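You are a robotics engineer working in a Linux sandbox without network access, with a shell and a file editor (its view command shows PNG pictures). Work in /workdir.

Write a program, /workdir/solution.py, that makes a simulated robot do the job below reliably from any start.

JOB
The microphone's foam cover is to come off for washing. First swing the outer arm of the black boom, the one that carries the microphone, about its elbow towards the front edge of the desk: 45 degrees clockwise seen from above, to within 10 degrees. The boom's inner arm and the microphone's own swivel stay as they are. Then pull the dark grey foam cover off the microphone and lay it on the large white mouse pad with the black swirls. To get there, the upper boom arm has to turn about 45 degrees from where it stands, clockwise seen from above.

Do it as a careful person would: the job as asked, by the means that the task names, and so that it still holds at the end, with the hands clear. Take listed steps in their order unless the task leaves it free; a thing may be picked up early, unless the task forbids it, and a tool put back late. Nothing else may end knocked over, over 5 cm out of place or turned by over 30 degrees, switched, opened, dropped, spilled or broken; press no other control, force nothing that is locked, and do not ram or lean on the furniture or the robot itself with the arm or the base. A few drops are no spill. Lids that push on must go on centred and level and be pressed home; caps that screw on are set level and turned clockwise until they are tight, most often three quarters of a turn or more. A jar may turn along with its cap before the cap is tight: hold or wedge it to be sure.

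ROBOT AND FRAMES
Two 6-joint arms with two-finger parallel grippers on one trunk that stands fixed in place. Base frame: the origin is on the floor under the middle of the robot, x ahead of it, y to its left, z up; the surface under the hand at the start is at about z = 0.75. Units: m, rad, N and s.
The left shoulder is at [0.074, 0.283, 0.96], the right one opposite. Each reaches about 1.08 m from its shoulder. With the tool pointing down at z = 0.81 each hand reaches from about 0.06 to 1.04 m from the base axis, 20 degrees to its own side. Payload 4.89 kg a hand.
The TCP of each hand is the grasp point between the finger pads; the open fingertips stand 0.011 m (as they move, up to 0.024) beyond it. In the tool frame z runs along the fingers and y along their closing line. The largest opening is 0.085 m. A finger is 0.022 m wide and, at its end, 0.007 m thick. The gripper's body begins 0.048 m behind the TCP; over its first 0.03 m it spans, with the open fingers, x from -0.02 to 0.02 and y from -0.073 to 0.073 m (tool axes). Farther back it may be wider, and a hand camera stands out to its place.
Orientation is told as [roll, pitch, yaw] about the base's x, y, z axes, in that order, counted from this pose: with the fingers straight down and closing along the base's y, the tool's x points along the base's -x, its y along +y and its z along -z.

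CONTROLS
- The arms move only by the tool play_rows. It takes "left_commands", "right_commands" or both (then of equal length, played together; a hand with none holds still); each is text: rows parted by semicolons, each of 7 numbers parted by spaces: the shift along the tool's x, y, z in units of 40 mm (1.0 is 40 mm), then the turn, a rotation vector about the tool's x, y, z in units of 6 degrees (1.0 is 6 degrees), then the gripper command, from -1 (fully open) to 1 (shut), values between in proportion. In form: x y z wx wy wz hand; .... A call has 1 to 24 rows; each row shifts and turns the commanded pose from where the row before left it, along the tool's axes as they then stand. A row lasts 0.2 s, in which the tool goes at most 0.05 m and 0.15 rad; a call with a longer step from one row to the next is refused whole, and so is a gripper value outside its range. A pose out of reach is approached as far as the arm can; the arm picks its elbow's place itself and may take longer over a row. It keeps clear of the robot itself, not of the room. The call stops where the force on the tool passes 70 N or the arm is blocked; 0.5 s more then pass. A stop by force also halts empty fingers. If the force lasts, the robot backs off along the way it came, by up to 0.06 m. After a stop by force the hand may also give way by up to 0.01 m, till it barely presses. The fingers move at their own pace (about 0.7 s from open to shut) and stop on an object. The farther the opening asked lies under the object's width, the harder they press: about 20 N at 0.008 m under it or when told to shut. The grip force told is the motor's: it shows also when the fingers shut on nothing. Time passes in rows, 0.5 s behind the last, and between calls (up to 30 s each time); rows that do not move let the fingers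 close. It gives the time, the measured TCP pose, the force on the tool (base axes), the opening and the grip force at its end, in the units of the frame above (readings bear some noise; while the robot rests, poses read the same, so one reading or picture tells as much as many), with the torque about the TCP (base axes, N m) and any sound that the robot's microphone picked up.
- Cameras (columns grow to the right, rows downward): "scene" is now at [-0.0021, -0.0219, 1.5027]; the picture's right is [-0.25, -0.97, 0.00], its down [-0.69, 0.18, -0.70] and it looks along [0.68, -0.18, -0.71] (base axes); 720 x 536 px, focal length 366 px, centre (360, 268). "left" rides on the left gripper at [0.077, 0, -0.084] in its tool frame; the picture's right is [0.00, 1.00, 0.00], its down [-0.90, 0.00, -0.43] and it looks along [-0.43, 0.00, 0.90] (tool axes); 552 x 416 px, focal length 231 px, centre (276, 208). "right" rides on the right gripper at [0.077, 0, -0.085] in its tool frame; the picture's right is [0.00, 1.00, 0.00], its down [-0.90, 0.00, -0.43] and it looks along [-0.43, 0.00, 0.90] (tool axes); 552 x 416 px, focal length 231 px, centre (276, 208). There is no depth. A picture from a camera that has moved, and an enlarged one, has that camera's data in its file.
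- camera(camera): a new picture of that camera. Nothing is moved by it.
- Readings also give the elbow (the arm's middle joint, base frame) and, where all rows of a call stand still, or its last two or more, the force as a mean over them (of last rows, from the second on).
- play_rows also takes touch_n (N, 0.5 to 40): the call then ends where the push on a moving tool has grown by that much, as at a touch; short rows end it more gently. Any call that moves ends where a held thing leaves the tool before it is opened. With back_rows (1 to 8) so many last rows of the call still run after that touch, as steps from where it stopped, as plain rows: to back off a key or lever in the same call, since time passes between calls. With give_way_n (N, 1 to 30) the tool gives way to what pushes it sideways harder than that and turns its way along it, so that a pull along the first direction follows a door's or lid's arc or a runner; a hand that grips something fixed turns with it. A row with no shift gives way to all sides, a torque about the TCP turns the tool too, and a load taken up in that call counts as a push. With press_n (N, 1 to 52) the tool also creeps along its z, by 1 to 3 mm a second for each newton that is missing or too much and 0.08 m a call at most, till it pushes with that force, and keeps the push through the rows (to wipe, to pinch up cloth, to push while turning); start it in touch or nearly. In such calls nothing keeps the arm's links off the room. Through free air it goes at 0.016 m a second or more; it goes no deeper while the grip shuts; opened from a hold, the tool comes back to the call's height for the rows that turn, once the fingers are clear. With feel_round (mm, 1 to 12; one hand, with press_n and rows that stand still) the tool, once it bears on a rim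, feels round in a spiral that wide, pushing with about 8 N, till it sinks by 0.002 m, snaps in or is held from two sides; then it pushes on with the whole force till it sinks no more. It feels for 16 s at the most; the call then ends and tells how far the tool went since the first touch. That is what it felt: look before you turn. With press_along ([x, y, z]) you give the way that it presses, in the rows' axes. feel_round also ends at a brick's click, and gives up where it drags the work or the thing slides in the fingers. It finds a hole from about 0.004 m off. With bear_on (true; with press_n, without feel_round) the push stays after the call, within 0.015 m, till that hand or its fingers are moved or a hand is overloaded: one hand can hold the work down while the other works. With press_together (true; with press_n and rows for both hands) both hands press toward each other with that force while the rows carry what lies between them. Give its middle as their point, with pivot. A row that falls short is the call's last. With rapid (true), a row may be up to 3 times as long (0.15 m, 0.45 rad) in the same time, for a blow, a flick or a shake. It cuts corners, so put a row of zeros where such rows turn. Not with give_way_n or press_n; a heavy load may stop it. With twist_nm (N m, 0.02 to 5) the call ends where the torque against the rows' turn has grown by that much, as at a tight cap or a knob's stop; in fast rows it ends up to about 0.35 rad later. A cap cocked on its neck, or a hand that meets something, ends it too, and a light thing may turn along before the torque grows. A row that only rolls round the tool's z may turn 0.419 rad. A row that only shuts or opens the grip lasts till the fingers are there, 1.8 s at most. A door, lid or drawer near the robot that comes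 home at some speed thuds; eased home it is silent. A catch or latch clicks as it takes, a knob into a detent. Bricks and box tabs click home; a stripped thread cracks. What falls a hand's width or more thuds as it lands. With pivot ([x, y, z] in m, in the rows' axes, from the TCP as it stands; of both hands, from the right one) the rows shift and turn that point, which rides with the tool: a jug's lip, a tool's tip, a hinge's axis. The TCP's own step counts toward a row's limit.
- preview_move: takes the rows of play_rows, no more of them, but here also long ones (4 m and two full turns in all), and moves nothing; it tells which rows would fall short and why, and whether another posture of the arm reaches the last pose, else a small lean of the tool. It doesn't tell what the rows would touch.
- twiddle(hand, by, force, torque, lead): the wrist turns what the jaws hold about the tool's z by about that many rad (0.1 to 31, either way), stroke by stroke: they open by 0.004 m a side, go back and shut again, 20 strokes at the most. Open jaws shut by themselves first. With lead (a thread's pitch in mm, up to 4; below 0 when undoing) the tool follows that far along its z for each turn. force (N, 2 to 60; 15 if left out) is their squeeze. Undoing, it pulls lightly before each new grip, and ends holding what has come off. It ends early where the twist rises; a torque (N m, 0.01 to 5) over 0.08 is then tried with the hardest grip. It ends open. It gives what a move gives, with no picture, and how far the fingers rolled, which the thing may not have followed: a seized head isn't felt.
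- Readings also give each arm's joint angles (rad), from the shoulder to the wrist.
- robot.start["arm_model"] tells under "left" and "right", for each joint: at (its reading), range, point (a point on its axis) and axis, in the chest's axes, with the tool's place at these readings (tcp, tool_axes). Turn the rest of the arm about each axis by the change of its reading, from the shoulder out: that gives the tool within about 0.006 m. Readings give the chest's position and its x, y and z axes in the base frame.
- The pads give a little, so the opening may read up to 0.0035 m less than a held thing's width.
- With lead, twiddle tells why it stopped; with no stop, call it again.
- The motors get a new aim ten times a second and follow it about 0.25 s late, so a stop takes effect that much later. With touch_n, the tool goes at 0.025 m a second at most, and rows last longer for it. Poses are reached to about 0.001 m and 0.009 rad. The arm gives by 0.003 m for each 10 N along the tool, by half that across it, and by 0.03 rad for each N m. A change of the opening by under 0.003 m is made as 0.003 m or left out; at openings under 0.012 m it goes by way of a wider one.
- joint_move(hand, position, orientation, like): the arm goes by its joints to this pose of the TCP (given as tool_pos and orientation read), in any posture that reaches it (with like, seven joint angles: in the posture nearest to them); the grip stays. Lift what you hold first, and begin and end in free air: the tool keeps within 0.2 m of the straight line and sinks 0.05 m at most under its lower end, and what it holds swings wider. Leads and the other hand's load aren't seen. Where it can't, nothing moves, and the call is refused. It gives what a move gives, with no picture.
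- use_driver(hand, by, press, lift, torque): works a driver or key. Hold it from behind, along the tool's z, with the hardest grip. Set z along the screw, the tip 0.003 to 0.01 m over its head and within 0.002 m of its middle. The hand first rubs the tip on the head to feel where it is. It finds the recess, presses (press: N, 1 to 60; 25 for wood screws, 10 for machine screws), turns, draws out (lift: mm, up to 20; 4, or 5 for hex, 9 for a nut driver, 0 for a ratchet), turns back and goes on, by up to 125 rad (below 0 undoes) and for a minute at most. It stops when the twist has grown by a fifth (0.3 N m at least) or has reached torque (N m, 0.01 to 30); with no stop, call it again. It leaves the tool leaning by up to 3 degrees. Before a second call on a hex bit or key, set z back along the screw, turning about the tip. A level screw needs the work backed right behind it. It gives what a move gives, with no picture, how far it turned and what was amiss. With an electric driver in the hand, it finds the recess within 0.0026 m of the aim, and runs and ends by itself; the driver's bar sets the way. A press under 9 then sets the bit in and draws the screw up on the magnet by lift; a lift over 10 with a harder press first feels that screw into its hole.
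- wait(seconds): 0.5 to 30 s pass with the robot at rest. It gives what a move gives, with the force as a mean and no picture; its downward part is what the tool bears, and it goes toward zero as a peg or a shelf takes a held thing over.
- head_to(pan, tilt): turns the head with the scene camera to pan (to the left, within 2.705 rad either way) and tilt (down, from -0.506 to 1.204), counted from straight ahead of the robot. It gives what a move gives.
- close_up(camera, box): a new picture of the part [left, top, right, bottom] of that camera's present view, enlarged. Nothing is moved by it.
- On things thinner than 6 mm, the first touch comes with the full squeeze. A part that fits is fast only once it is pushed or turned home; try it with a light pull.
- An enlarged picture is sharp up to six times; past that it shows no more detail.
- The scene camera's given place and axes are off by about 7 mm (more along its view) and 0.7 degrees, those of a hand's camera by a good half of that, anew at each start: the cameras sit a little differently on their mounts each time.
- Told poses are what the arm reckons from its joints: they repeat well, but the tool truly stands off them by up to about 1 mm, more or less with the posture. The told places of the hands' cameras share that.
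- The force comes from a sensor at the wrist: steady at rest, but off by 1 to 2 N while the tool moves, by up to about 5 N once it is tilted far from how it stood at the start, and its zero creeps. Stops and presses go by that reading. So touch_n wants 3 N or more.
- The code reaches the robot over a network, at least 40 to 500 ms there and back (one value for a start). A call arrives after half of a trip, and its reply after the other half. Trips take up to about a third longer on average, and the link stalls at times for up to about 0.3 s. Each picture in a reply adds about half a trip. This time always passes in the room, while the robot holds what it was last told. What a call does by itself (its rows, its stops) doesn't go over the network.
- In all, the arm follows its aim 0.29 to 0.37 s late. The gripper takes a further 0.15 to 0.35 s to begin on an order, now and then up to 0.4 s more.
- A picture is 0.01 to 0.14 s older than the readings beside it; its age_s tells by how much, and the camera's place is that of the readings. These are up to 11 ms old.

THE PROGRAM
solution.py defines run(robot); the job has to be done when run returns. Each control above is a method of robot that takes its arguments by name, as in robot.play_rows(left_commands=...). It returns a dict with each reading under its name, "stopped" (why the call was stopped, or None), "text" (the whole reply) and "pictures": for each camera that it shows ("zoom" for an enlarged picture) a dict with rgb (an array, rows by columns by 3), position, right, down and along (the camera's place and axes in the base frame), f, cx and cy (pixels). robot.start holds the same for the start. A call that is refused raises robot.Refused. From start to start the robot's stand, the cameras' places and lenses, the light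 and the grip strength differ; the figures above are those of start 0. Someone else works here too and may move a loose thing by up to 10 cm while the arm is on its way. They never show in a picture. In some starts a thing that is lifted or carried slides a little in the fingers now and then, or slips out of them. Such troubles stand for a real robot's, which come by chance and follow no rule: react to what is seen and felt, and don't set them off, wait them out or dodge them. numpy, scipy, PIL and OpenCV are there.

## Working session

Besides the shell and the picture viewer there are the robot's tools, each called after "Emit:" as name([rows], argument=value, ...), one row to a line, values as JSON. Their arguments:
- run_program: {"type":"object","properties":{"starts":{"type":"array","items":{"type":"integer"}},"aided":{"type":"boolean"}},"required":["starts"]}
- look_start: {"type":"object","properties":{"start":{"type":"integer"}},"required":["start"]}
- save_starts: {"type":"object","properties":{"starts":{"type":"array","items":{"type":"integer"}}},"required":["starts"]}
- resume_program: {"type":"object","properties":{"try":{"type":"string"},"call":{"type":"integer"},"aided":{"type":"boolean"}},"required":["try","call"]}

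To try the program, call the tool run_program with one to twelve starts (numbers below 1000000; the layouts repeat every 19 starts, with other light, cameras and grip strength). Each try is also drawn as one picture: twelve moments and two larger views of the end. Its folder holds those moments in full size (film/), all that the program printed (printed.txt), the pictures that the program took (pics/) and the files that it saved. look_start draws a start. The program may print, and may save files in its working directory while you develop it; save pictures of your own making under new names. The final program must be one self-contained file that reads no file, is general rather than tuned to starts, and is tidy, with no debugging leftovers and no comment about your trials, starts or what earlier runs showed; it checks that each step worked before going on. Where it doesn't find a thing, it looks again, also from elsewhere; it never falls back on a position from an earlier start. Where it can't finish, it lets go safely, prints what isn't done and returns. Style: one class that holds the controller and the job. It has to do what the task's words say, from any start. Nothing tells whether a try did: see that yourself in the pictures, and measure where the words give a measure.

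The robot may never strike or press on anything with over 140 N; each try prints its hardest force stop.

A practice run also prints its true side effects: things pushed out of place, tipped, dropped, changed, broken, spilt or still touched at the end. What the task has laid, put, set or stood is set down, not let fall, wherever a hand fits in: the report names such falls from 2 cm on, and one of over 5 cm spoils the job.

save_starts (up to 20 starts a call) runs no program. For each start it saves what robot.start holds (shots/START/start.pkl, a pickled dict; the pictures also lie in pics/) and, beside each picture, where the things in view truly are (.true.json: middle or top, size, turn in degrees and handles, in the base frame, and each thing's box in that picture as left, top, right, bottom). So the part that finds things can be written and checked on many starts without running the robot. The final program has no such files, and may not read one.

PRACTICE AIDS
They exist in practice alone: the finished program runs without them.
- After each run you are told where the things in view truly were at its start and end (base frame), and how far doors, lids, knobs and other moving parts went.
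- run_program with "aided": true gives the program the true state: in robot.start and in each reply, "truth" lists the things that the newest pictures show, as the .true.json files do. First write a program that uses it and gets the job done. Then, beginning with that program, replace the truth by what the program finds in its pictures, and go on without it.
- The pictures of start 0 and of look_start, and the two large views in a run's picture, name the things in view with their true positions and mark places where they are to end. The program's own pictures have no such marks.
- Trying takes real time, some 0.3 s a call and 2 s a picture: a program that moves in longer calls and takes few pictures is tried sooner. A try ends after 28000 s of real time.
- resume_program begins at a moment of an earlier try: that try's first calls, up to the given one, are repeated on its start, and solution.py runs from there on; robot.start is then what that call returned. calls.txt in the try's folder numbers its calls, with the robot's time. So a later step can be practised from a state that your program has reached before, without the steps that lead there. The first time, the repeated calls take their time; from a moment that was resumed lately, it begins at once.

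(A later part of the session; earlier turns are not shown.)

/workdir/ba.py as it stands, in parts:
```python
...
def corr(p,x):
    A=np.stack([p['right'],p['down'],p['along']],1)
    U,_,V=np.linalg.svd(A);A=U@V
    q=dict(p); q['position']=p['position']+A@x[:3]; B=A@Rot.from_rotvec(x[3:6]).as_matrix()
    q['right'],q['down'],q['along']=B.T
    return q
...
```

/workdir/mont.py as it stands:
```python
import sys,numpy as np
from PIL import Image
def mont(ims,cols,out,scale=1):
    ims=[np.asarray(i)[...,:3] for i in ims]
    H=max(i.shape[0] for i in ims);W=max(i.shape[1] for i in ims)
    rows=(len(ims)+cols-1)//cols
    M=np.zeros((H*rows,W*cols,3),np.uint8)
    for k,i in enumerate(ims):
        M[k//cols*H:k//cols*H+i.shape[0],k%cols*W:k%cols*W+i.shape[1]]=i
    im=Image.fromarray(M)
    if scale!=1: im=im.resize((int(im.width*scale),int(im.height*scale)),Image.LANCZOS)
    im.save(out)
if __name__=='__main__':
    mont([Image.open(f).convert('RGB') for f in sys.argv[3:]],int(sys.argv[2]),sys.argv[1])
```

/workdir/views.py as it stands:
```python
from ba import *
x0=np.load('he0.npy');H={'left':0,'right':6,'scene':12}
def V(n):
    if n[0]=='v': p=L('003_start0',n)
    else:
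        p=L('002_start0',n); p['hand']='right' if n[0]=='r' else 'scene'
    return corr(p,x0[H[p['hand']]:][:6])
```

View /workdir/pics/m1.png

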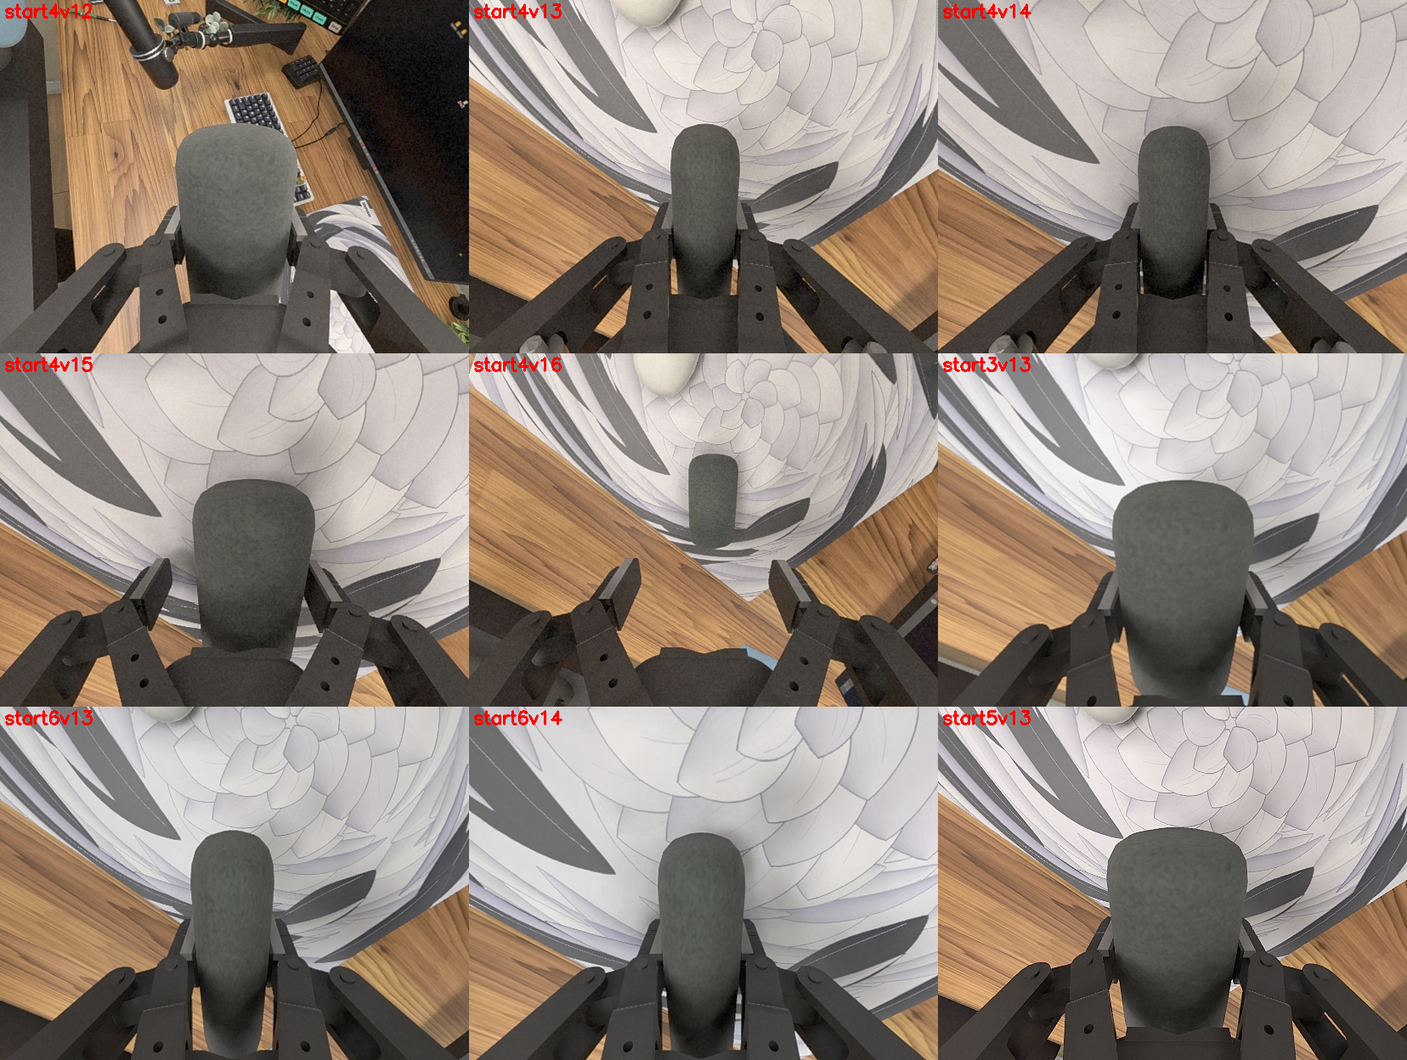

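```bash
cd /workdir; cat > vis.py <<'E'
import cv2
import numpy as np
from scipy.ndimage import map_coordinates
from scipy.optimize import least_squares
from scipy.spatial.transform import Rotation

UP = np.array([0.0, 0.0, 1.0])

def turn(vector):
    return Rotation.from_rotvec(vector).as_matrix()

def heading(angle):
    return np.array([np.cos(angle), np.sin(angle), 0.0])

def unit(v):
    return v / np.linalg.norm(v)

def lathe(origin, axis, profile, across=None):
    side = unit(np.cross(axis, [0.6, 0.8, 0.0] if across is None else across))
    angles = np.linspace(0, 2 * np.pi, 32, endpoint=False)
    ring = np.outer(np.cos(angles), side) + np.outer(np.sin(angles), np.cross(axis, side))
    return np.vstack([origin + s * axis + r * ring for s, r in profile])

def beam(start, end, width, height, corner=0.004):
    side = unit(np.cross(UP, end - start))
    top = np.cross(unit(end - start), side)
    section = [i * (width / 2 - a * corner) * side + j * (height / 2 - b * corner) * top
               for i in (-1, 1) for j in (-1, 1) for a, b in ((0, 1), (0.3, 0.3), (1, 0))]
    return np.vstack([start + section, end + section])

def make_view(picture, camera):
    rgb = picture["rgb"].astype(np.float32)
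    red, blue = rgb[..., 0], rgb[..., 2]
    light = np.log(red + 12) + (red - blue) / (red + blue + 30)
    axes = np.stack([picture["right"], picture["down"], picture["along"]], axis=1)
    return dict(camera=camera, rgb=picture["rgb"], light=cv2.GaussianBlur(light, (0, 0), 0.7),
                position=np.array(picture["position"]), axes=Rotation.from_matrix(axes).as_matrix(),
                f=picture["f"], centre=np.array([picture["cx"], picture["cy"]]) - 0.5)

def corrected(view, mount):
    return dict(view, position=view["position"] + view["axes"] @ mount[:3], axes=view["axes"] @ turn(mount[3:]))

def project(view, points):
    local = (points - view["position"]) @ view["axes"]
    depth = np.maximum(local[..., 2], 1e-3)
    return view["centre"] + view["f"] * local[..., :2] / depth[..., None], depth

def in_sight(view, pixels):
    height, width = view["light"].shape
    u, v = pixels[..., 0], pixels[..., 1]
    seen = (u > 2) & (u < width - 3) & (v > 2) & (v < height - 3)
    if view["camera"] != "scene":
        x, y = (u - view["centre"][0]) / view["f"], (v - view["centre"][1]) / view["f"]
        seen &= (y < 0.11) | ((abs(x) < 0.27) & (y < 0.56))
    return seen

def sample(image, pixels):
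    return map_coordinates(image, [pixels[..., 1], pixels[..., 0]], order=1, mode="nearest")

def outline(view, parts, spacing=0.005):
    """Points on the outline of convex parts: two vertex indices and the share between them, and the outward normal."""
    points = np.vstack(parts)
    pixels, depth = project(view, points)
    hulls, first = [], 0
    for part in parts:
        own = np.arange(first, first + len(part))
        first += len(part)
        if depth[own].min() > 0.02:
            hulls.append(own[cv2.convexHull(pixels[own].astype(np.float32), returnPoints=False)[:, 0]])
    found = []
    for hull in hulls:
        a, b = hull, np.roll(hull, -1)
        side = pixels[b] - pixels[a]
        length = np.linalg.norm(side, axis=1)
        run = np.concatenate([[0], np.cumsum(length * (depth[a] + depth[b]) / 2 / view["f"])])
        at = np.arange(spacing / 2, run[-1], spacing)
        k = np.searchsorted(run, at) - 1
        share = (at - run[k]) / (run[k + 1] - run[k])
        normal = side[k, ::-1] * [1, -1] / length[k, None]
        place, _ = project(view, points[a[k]] * (1 - share[:, None]) + points[b[k]] * share[:, None])
        keep = in_sight(view, place)
        for other in hulls:
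            if other is not hull:
                polygon = pixels[other].astype(np.float32)
                keep &= [cv2.pointPolygonTest(polygon, tuple(p), False) < 0 for p in place + 3 * normal]
        found.append(np.column_stack([a[k], b[k], share, normal])[keep])
    return np.vstack(found) if found else np.zeros((0, 5))

def on_outline(points, marks):
    share = marks[:, 2:3]
    return points[marks[:, 0].astype(int)] * (1 - share) + points[marks[:, 1].astype(int)] * share

def find_edges(view, parts, reach):
    """For each outline point the nearest strong step from dark to light, within reach (m)."""
    marks = outline(view, parts)
    place, depth = project(view, on_outline(np.vstack(parts), marks))
    window = np.maximum(reach * view["f"] / depth, 2.5)
    offsets = np.arange(-1, 1, 0.5 / window.max(initial=3)) * window.max(initial=3)
    line = place[:, None] + offsets[:, None] * marks[:, None, 3:]
    normal = marks[:, None, 3:]
    step = sample(view["light"], line + 1.2 * normal) - sample(view["light"], line - 1.2 * normal)
    step *= in_sight(view, line)
    best = np.argmax(step * np.exp(-(offsets / window[:, None]) ** 2) * (abs(offsets) < window[:, None]), axis=1)
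    rows = np.arange(len(marks))
    around = np.clip(best[:, None] + np.arange(-3, 4), 0, len(offsets) - 1)
    mass = np.maximum(step[rows[:, None], around] - 0.5 * step[rows, best, None], 0) + 1e-9
    shift = np.sum(mass * offsets[around], axis=1) / mass.sum(axis=1)
    weight = np.clip((step[rows, best] - 0.15) / 0.4, 0, 1)
    return marks, place + shift[:, None] * marks[:, 3:], weight, depth, shift

MOUNT_SPREAD = np.array([0.003, 0.003, 0.005, 0.006, 0.006, 0.006])

def fit_outline(model, guess, spread, views, reaches, mount_spread=MOUNT_SPREAD):
    n = len(guess)
    prior = np.concatenate([guess, np.zeros(6)])
    scale = np.concatenate([spread, mount_spread])
    z = np.zeros(n + 6)
    for reach in reaches:
        x = prior + z * scale
        edges = [find_edges(corrected(v, x[n:]), model(x[:n]), reach) for v in views]

        def errors(z):
            x = prior + z * scale
            points = np.vstack(model(x[:n]))
            terms = [z]
            for view, (marks, edge, weight, depth, _) in zip(views, edges):
                place, _ = project(corrected(view, x[n:]), on_outline(points, marks))
                miss = np.sum((place - edge) * marks[:, 3:], axis=1)
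                noise = np.maximum(0.25 * reach * view["f"] / depth, 0.7)
                terms.append(weight * np.sign(miss) * np.sqrt(np.log1p((miss / noise) ** 2)))
            return np.concatenate(terms)

        z = least_squares(errors, z, diff_step=None, max_nfev=12).x
    x = prior + z * scale
    support = []
    for view in views:
        _, _, weight, depth, shift = find_edges(corrected(view, x[n:]), model(x[:n]), 0.003)
        support.append(float(np.sum((weight > 0.3) & (abs(shift) < np.maximum(1.5, 0.0015 * view["f"] / depth))) / max(len(weight), 30)))
    return x[:n], x[n:], support

def draw(view, parts, mount=np.zeros(6), s=2):
    view = corrected(view, mount)
    im = cv2.resize((255 * (view['rgb'] / 255.) ** 0.6).astype(np.uint8), None, fx=s, fy=s, interpolation=cv2.INTER_CUBIC)
    marks, edge, w, depth, shift = find_edges(view, parts, 0.003)
    place, _ = project(view, on_outline(np.vstack(parts), marks))
    for p, ww, sh in zip(place, w, shift):
        cv2.circle(im, tuple(np.round((p + 0.5) * s - 0.5).astype(int).tolist()), 1, (0, 255, 0) if ww > .3 and abs(sh) < 1.5 else (255, 0, 0), -1)
    return im
E
cat > dims.py <<'E'
from vis import *
from views import V,L,x0,corr,save
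from mont import mont
np.set_printoptions(suppress=True,precision=4,linewidth=150)
def V4(R,n):
    p=L(R,n); return corr(p,x0[{'left':0,'right':6}[p['hand']]:][:6])
def boom(d):
    bx,by,ex,ey,az, pr,pt,qr,qt, iw,ih,iz, ow,oh,oz,oz2,ol, er,et,eb=d
    B=np.array([bx,by,0.]);E=np.array([ex,ey,0.]);u=heading(az)
    return [lathe(B,UP,[(0.75,pr),(pt,pr)]),lathe(B,UP,[(0.755,qr),(qt,qr)]),beam(B+iz*UP,E+iz*UP,iw,ih),
      beam(E+oz*UP,E+ol*u+oz2*UP,ow,oh),lathe(E,UP,[(eb,er),(et,er)])]
g=np.array([.685,.438,.881,.257,np.radians(-126),.038,.756,.019,.858,.026,.034,.839,.026,.034,.881,.898,.219,.016,.9,.822])
sp=np.array([.0003]*4+[.01]+[.004]*15); sp[16]=.002
vs=[make_view(V(n),'left') for n in ['v05','v06','v07','v10','v11','r1','r4','r0','v04']]+[make_view(V4('004_start0',n),'left') for n in ['v01','v02','v03','v04']]
x,m,s=fit_outline(boom,g,sp,vs,[.008,.005,.003,.002,.002],np.array([.0005]*3+[.001]*3))
print(x,np.degrees(x[4]),m,np.round(s,2))
mont([draw(vs[i],boom(x),m,2)[:520] for i in [1,4,10,11]],2,'pics/m1.png',0.8)
def foam(d):
    c=d[:3];a=unit(np.array([d[3],d[4],1.]));r0,r1,sh,sr,mr,ml,top=d[5:]
    prof=[(-.055,r0)]+[(top-sh+sh*np.sin(t),r1-sr+sr*np.cos(t)) for t in np.linspace(0,np.pi/2,6)]
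    return [lathe(c,a,prof),lathe(c,a,[(-.06,mr),(-ml,mr)])]
g=np.array([.66,-.126,1.011,-.465,-.083,.03,.029,.02,.02,.03,.125,.055])
vs=[make_view(V(n),'left') for n in ['v12','v13','v14','v15','v16','r0','r3','v01']]
x,m,s=fit_outline(foam,g,np.array([.0004]*3+[.03,.03]+[.005]*7),vs,[.008,.005,.003,.002,.002],np.array([.0005]*3+[.001]*3))
print(x,m,np.round(s,2))
mont([draw(vs[i],foam(x),m,2)[:620,250:850] for i in [0,1,2,3,4,6]],3,'pics/m2.png',0.8)
E
time python3 dims.py
```

```text
[ 0.6841  0.4387  0.8803  0.2577 -2.1934  0.0365  0.7585  0.0176  0.8586  0.0257  0.0345  0.8385  0.025   0.0362  0.8805  0.8993  0.2215  0.0142
  0.8971  0.8201] -125.67435376715395 [ 0.0003  0.0006  0.0003  0.0005 -0.0001 -0.0004] [0.68 0.82 0.73 0.85 0.88 0.89 0.82 0.89 0.61 0.81 0.84 0.86 0.87]
[ 0.6593 -0.1256  1.0108 -0.4566 -0.0887  0.0306  0.0299  0.017   0.0173  0.0257  0.1264  0.0532] [-0.0003  0.      0.     -0.0002  0.0012  0.0001] [0.41 0.41 0.51 0.26 0.33 0.61 0.23 0.4 ]
real	0m4.161s
user	0m6.465s
sys	0m0.103s
```

View /workdir/pics/m1.png

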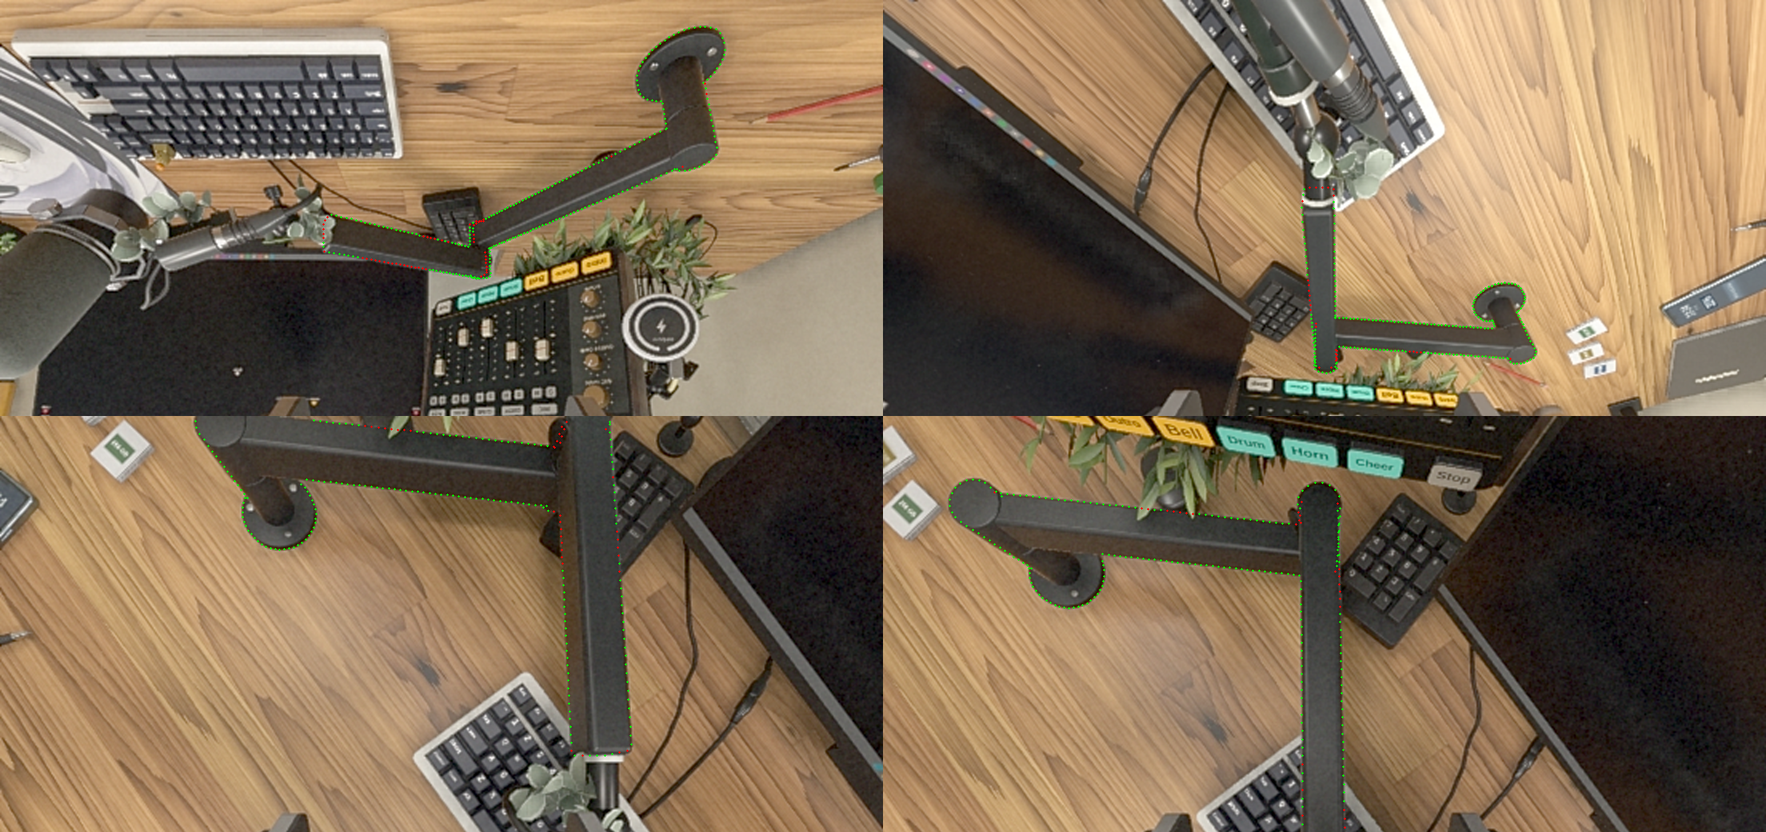

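View /workdir/pics/m2.png

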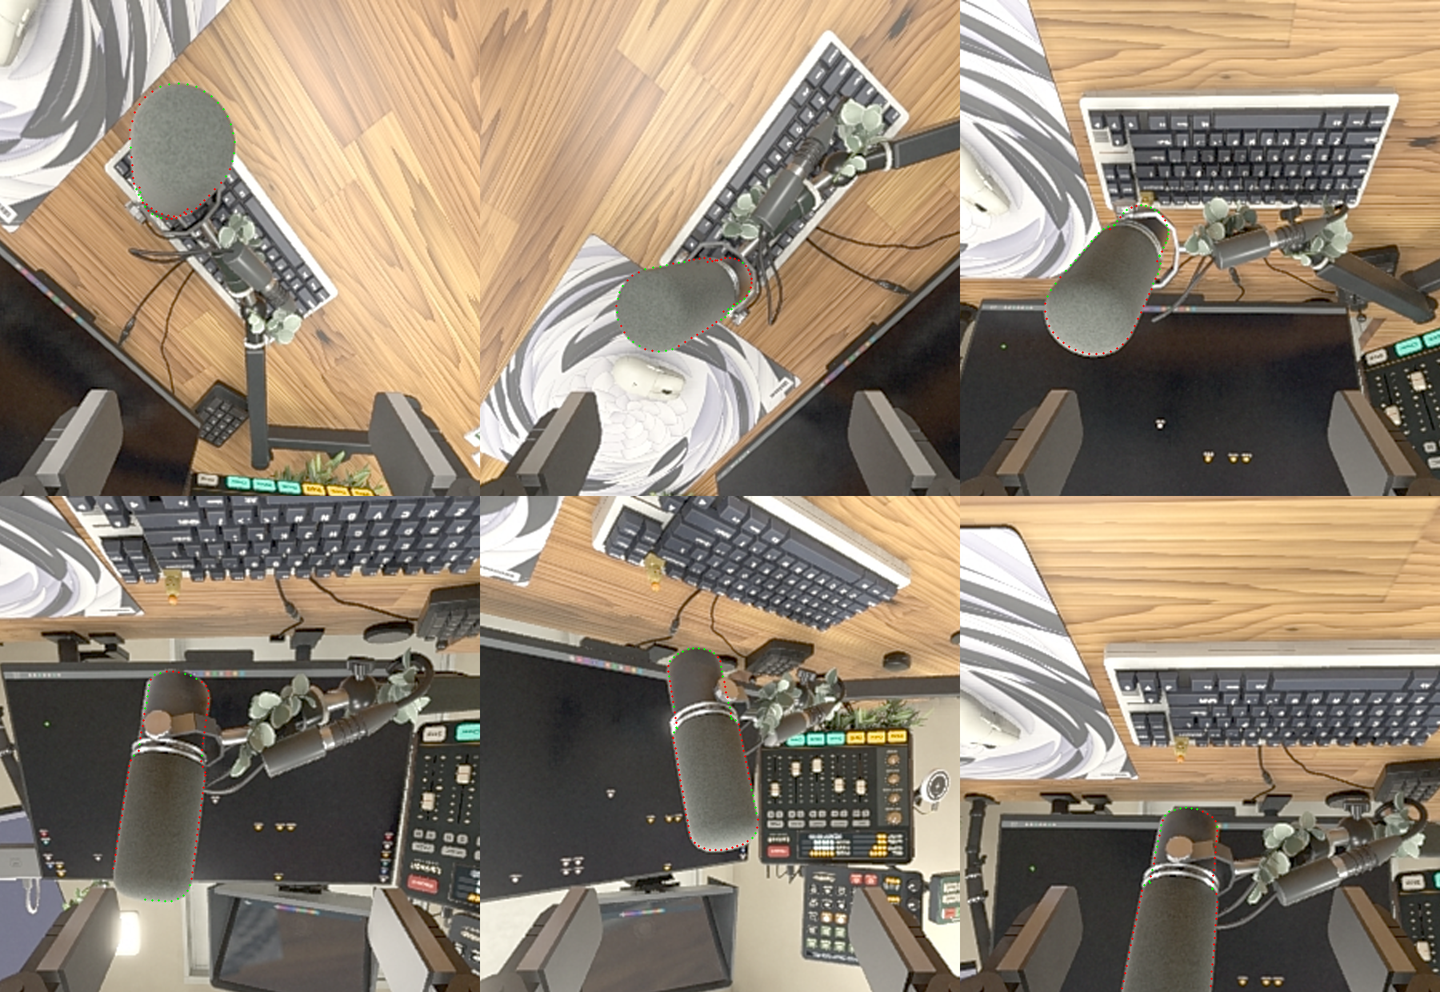

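```bash
cd /workdir && ls && cat base.py && cat solution.py
```

```text
ba.py
base.py
clear.py
cloud.npy
dims.py
geo.py
he0.npy
last.sh
mont.py
pics
runs
s2.py
s3.py
shots
show.py
solution.py
start0
summ.py
views.py
vis.py
import numpy as np, pickle, cv2
from scipy.spatial.transform import Rotation as Rot
R0=np.diag([-1.,1,-1])
def ori2R(o): return Rot.from_euler('xyz',o).as_matrix()@R0
def R2ori(R): return Rot.from_matrix(R@R0).as_euler('xyz')
def proj(p,X):
    d=np.asarray(X,float)-p['position']
    z=d@p['along']
    return np.stack([p['cx']+p['f']*(d@p['right'])/z,p['cy']+p['f']*(d@p['down'])/z],-1)
class B:
    def __init__(s,robot):
        s.r=robot; s.st=robot.start; s.g={'left':-1,'right':-1}; s.n=0; s.verbose=False
    def pose(s,h): return np.array(s.st[h+'_tool_pos']),ori2R(s.st[h+'_orientation'])
    def rows(s,p,R,way,g):
        out=[]
        for q,Q in way:
            d=R.T@(q-p)/0.04; w=np.degrees(Rot.from_matrix(R.T@Q).as_rotvec())/6
            out.append(' '.join('%.4f'%v for v in [*d,*w,g])); p,R=q,Q
        return out
    def go(s,h,q,Q=None,step=0.04,astep=0.12,**kw):
        p,R=s.pose(h); q=np.array(q,float)
        if Q is None: Q=R
        rv=Rot.from_matrix(Q@R.T).as_rotvec()
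        n=int(max(1,np.ceil(np.linalg.norm(q-p)/step),np.ceil(np.linalg.norm(rv)/astep)))
        way=[(p+(q-p)*k/n,Rot.from_rotvec(rv*k/n).as_matrix()@R) for k in range(1,n+1)]
        return s.play(h,s.rows(p,R,way,s.g[h]),**kw)
    def play(s,h,rows,**kw):
        for i in range(0,len(rows),24):
            r=s.r.play_rows(**{h+'_commands':'; '.join(rows[i:i+24])},**kw); s.st=r
            if r['stopped']: print('STOP',r['stopped']); break
        if s.verbose: s.rep(h)
        return r
    def rep(s,h):
        r=s.st
        print('t',r['t'],h,r[h+'_tool_pos'],r[h+'_orientation'],'F',r[h+'_contact_force'],'T',r[h+'_wrist_torque'],'w',r[h+'_gripper_width'],r[h+'_finger_force'],'J',r[h+'_joint angles'])
    def grip(s,h,g):
        s.g[h]=g
        return s.play(h,['0 0 0 0 0 0 %.3f'%g])
    def keep(s,name,p):
        pickle.dump(p,open(name+'.pkl','wb')); return p
    def cam(s,c,name): return s.keep(name,s.r.camera(camera=c)['pictures'][c])
    def zoom(s,c,box,name): return s.keep(name,s.r.close_up(camera=c,box=[int(v) for v in box])['pictures']['zoom'])
def aim(p,target,yaw=None):
    """tool z towards the target, camera under the tool"""
    z=np.array(target,float)-p; z/=np.linalg.norm(z)
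    if yaw is None:
        y=np.cross([0,0,1],z)
    else:
        y=np.array([-np.sin(yaw),np.cos(yaw),0]); y=y-z*(y@z)
    y/=np.linalg.norm(y)
    return np.stack([np.cross(y,z),y,z],1)
def Rz(a): return Rot.from_rotvec([0,0,a]).as_matrix()
def barpose(piv,az,r=0.135,tilt=np.radians(27)):
    u=np.array([np.cos(az),np.sin(az),0]); p=np.array([piv[0],piv[1],.881+.08*r+.003])+r*u
    z=-np.sin(tilt)*u-np.cos(tilt)*np.array([0,0,1.]); x=-(np.cos(tilt)*u-np.sin(tilt)*np.array([0,0,1.]))
    return p,np.stack([x,np.cross(z,x),z],1)
def truth(r,show=True):
    T={t['name']:t for t in (r['truth']['things'] if isinstance(r['truth'],dict) else r['truth'])}
    if show:
        for n,t in T.items():
            if 'key' not in n and 'dial' not in n: print('   ',{k:v for k,v in t.items() if k!='box'})
    return T
def short(r):
    T=truth(r,False); o=''
    for n in ['upper boom arm','lower boom arm','microphone']:
        if n in T: o+=' %s %s'%(n[:5],T[n]['now'])
    f=T.get('foam windscreen')
    if f: o+=' foam %s tilt %s yaw %s'%(f['centre'],f.get('tilt'),f.get('yaw'))
    print('      ',o); return T
def sidepose(a,az):
    h=np.array([np.cos(az),np.sin(az),0.]); h[2]=-(h@a)/a[2]; h/=np.linalg.norm(h)
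    return np.stack([a,np.cross(h,a),h],1)
import numpy as np, pickle, cv2
from scipy.spatial.transform import Rotation as Rot
R0=np.diag([-1.,1,-1])
def ori2R(o): return Rot.from_euler('xyz',o).as_matrix()@R0
def R2ori(R): return Rot.from_matrix(R@R0).as_euler('xyz')
def proj(p,X):
    d=np.asarray(X,float)-p['position']
    z=d@p['along']
    return np.stack([p['cx']+p['f']*(d@p['right'])/z,p['cy']+p['f']*(d@p['down'])/z],-1)
class B:
    def __init__(s,robot):
        s.r=robot; s.st=robot.start; s.g={'left':-1,'right':-1}; s.n=0; s.verbose=False
    def pose(s,h): return np.array(s.st[h+'_tool_pos']),ori2R(s.st[h+'_orientation'])
    def rows(s,p,R,way,g):
        out=[]
        for q,Q in way:
            d=R.T@(q-p)/0.04; w=np.degrees(Rot.from_matrix(R.T@Q).as_rotvec())/6
            out.append(' '.join('%.4f'%v for v in [*d,*w,g])); p,R=q,Q
        return out
    def go(s,h,q,Q=None,step=0.04,astep=0.12,**kw):
        p,R=s.pose(h); q=np.array(q,float)
        if Q is None: Q=R
        rv=Rot.from_matrix(Q@R.T).as_rotvec()
        n=int(max(1,np.ceil(np.linalg.norm(q-p)/step),np.ceil(np.linalg.norm(rv)/astep)))
        way=[(p+(q-p)*k/n,Rot.from_rotvec(rv*k/n).as_matrix()@R) for k in range(1,n+1)]
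        return s.play(h,s.rows(p,R,way,s.g[h]),**kw)
    def play(s,h,rows,**kw):
        for i in range(0,len(rows),24):
            r=s.r.play_rows(**{h+'_commands':'; '.join(rows[i:i+24])},**kw); s.st=r
            if r['stopped']: print('STOP',r['stopped']); break
        if s.verbose: s.rep(h)
        return r
    def rep(s,h):
        r=s.st
        print('t',r['t'],h,r[h+'_tool_pos'],r[h+'_orientation'],'F',r[h+'_contact_force'],'T',r[h+'_wrist_torque'],'w',r[h+'_gripper_width'],r[h+'_finger_force'],'J',r[h+'_joint angles'])
    def grip(s,h,g):
        s.g[h]=g
        return s.play(h,['0 0 0 0 0 0 %.3f'%g])
    def keep(s,name,p):
        pickle.dump(p,open(name+'.pkl','wb')); return p
    def cam(s,c,name): return s.keep(name,s.r.camera(camera=c)['pictures'][c])
    def zoom(s,c,box,name): return s.keep(name,s.r.close_up(camera=c,box=[int(v) for v in box])['pictures']['zoom'])
def aim(p,target,yaw=None):
    """tool z towards the target, camera under the tool"""
    z=np.array(target,float)-p; z/=np.linalg.norm(z)
    if yaw is None:
        y=np.cross([0,0,1],z)
    else:
        y=np.array([-np.sin(yaw),np.cos(yaw),0]); y=y-z*(y@z)
    y/=np.linalg.norm(y)
    return np.stack([np.cross(y,z),y,z],1)
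def Rz(a): return Rot.from_rotvec([0,0,a]).as_matrix()
def barpose(piv,az,r=0.135,tilt=np.radians(27)):
    u=np.array([np.cos(az),np.sin(az),0]); p=np.array([piv[0],piv[1],.881+.08*r+.003])+r*u
    z=-np.sin(tilt)*u-np.cos(tilt)*np.array([0,0,1.]); x=-(np.cos(tilt)*u-np.sin(tilt)*np.array([0,0,1.]))
    return p,np.stack([x,np.cross(z,x),z],1)
def truth(r,show=True):
    T={t['name']:t for t in (r['truth']['things'] if isinstance(r['truth'],dict) else r['truth'])}
    if show:
        for n,t in T.items():
            if 'key' not in n and 'dial' not in n: print('   ',{k:v for k,v in t.items() if k!='box'})
    return T
def short(r):
    T=truth(r,False); o=''
    for n in ['upper boom arm','lower boom arm','microphone']:
        if n in T: o+=' %s %s'%(n[:5],T[n]['now'])
    f=T.get('foam windscreen')
    if f: o+=' foam %s tilt %s yaw %s'%(f['centre'],f.get('tilt'),f.get('yaw'))
    print('      ',o); return T
def sidepose(a,az):
    h=np.array([np.cos(az),np.sin(az),0.]); h[2]=-(h@a)/a[2]; h/=np.linalg.norm(h)
    return np.stack([a,np.cross(h,a),h],1)
def run(robot):
    b=B(robot)
    def look(h='right',zoom=False):
        b.n+=1; r=robot.camera(camera=h); pic=r['pictures'][h]; pic['hand']=h; T=truth(r,False); pic['truth']=T; b.keep('v%02d'%b.n,pic); return T
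    def where(tag,h='right'):
        T=look(h); f=T.get('foam windscreen'); p,R=b.pose('right')
        print(tag,'t',b.st['t'],'w',b.st['right_gripper_width'],p.round(3),f and (f['centre'],f.get('tilt'),f['yaw'],(R.T@(np.array(f['centre'])-p)).round(3)))
    T=truth(robot.start,False); piv=np.array(T['upper boom arm']['pivot']); az=np.radians(-126); pad=np.array(T['mouse pad surface']['top'])
    p,_=b.pose('left'); b.go('left',[0.36,p[1],1.22]); b.go('left',[0.3,0.55,1.2])
    b.go('right',[0.33,-0.45,1.2]); robot.head_to(pan=0,tilt=0.72); look('scene')
    p,R=barpose(piv,az)
    q=p+[-.3,.05,.21]; b.go('left',q,aim(q,p+[0,.06,-.03])); look('left')
    b.go('left',p+[-.3,0,.19],ori2R([0,0,-1.1]))
    b.go('left',p+[-.27,0,.17],R)
    b.go('left',p+[-.14,-.03,.14],R); look('left')
    b.go('left',p-0.14*R[:,2],R); look('left')
    b.go('left',p,R,step=0.015,touch_n=8)
    b.grip('left',1)
    way=[(piv+Rz(-a)@(p-piv),Rz(-a)@R) for a in np.radians(np.linspace(0,45,21)[1:])]
    b.play('left',b.rows(p,R,way,1),touch_n=15)
    b.grip('left',-1)
    p,R=barpose(piv,az-np.radians(45))
    b.go('left',p-0.09*R[:,2],R); look('left')
    b.go('left',p+[-.08,-.05,.13],R); look('left')
    b.go('left',p+[-.18,-.05,.21],R)
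    b.go('left',p+[-.32,0,.27],R)
    b.go('left',[0.33,0.4,1.25],ori2R([0,0,-1.5]))
    b.go('left',[0.3,0.55,1.2],R0)
    T=look('scene'); c=np.array(T['foam windscreen']['centre'])
    a=Rz(np.radians(-45))@np.array([-.42,-.075,.904]); a/=np.linalg.norm(a)
    R=sidepose(a,np.radians(60))
    b.go('right',[0.42,-0.25,1.15],ori2R([0,0,-1.3]))
    mid=Rot.from_rotvec(np.array([np.sin(1.05),-np.cos(1.05),0])*0.8).as_matrix()@ori2R([0,0,-1.8])
    b.go('right',c-0.17*R[:,2]+[0.04,-0.02,0.09],mid); look(); b.rep('right')
    b.go('right',c-0.11*R[:,2]+0.02*a,R); look(); b.rep('right')
    b.go('right',c-0.005*a,R,step=0.015,touch_n=8); b.rep('right')
    b.grip('right',1); where('grip')
    b.go('right',c+0.135*a,R,step=0.01); where('pulled')
    spot=pad+[-0.12,-0.05,0.03]
    down=ori2R([0,0,-2.4])
    b.go('right',[0.45,-0.1,1.1],mid); where('mid')
    b.go('right',spot+[0,0,0.08],down); where('over'); b.rep('right')
    b.go('right',spot+[0,0,-0.01],down,step=0.01,touch_n=4); where('down'); b.rep('right')
    b.grip('right',-1); where('open')
    b.go('right',spot+[0,0,0.15],down); where('up')
    b.go('right',[0.42,-0.4,1.15],ori2R([0,0,-1.2])); b.go('right',[0.33,-0.45,1.2],R0); where('end','scene')
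```

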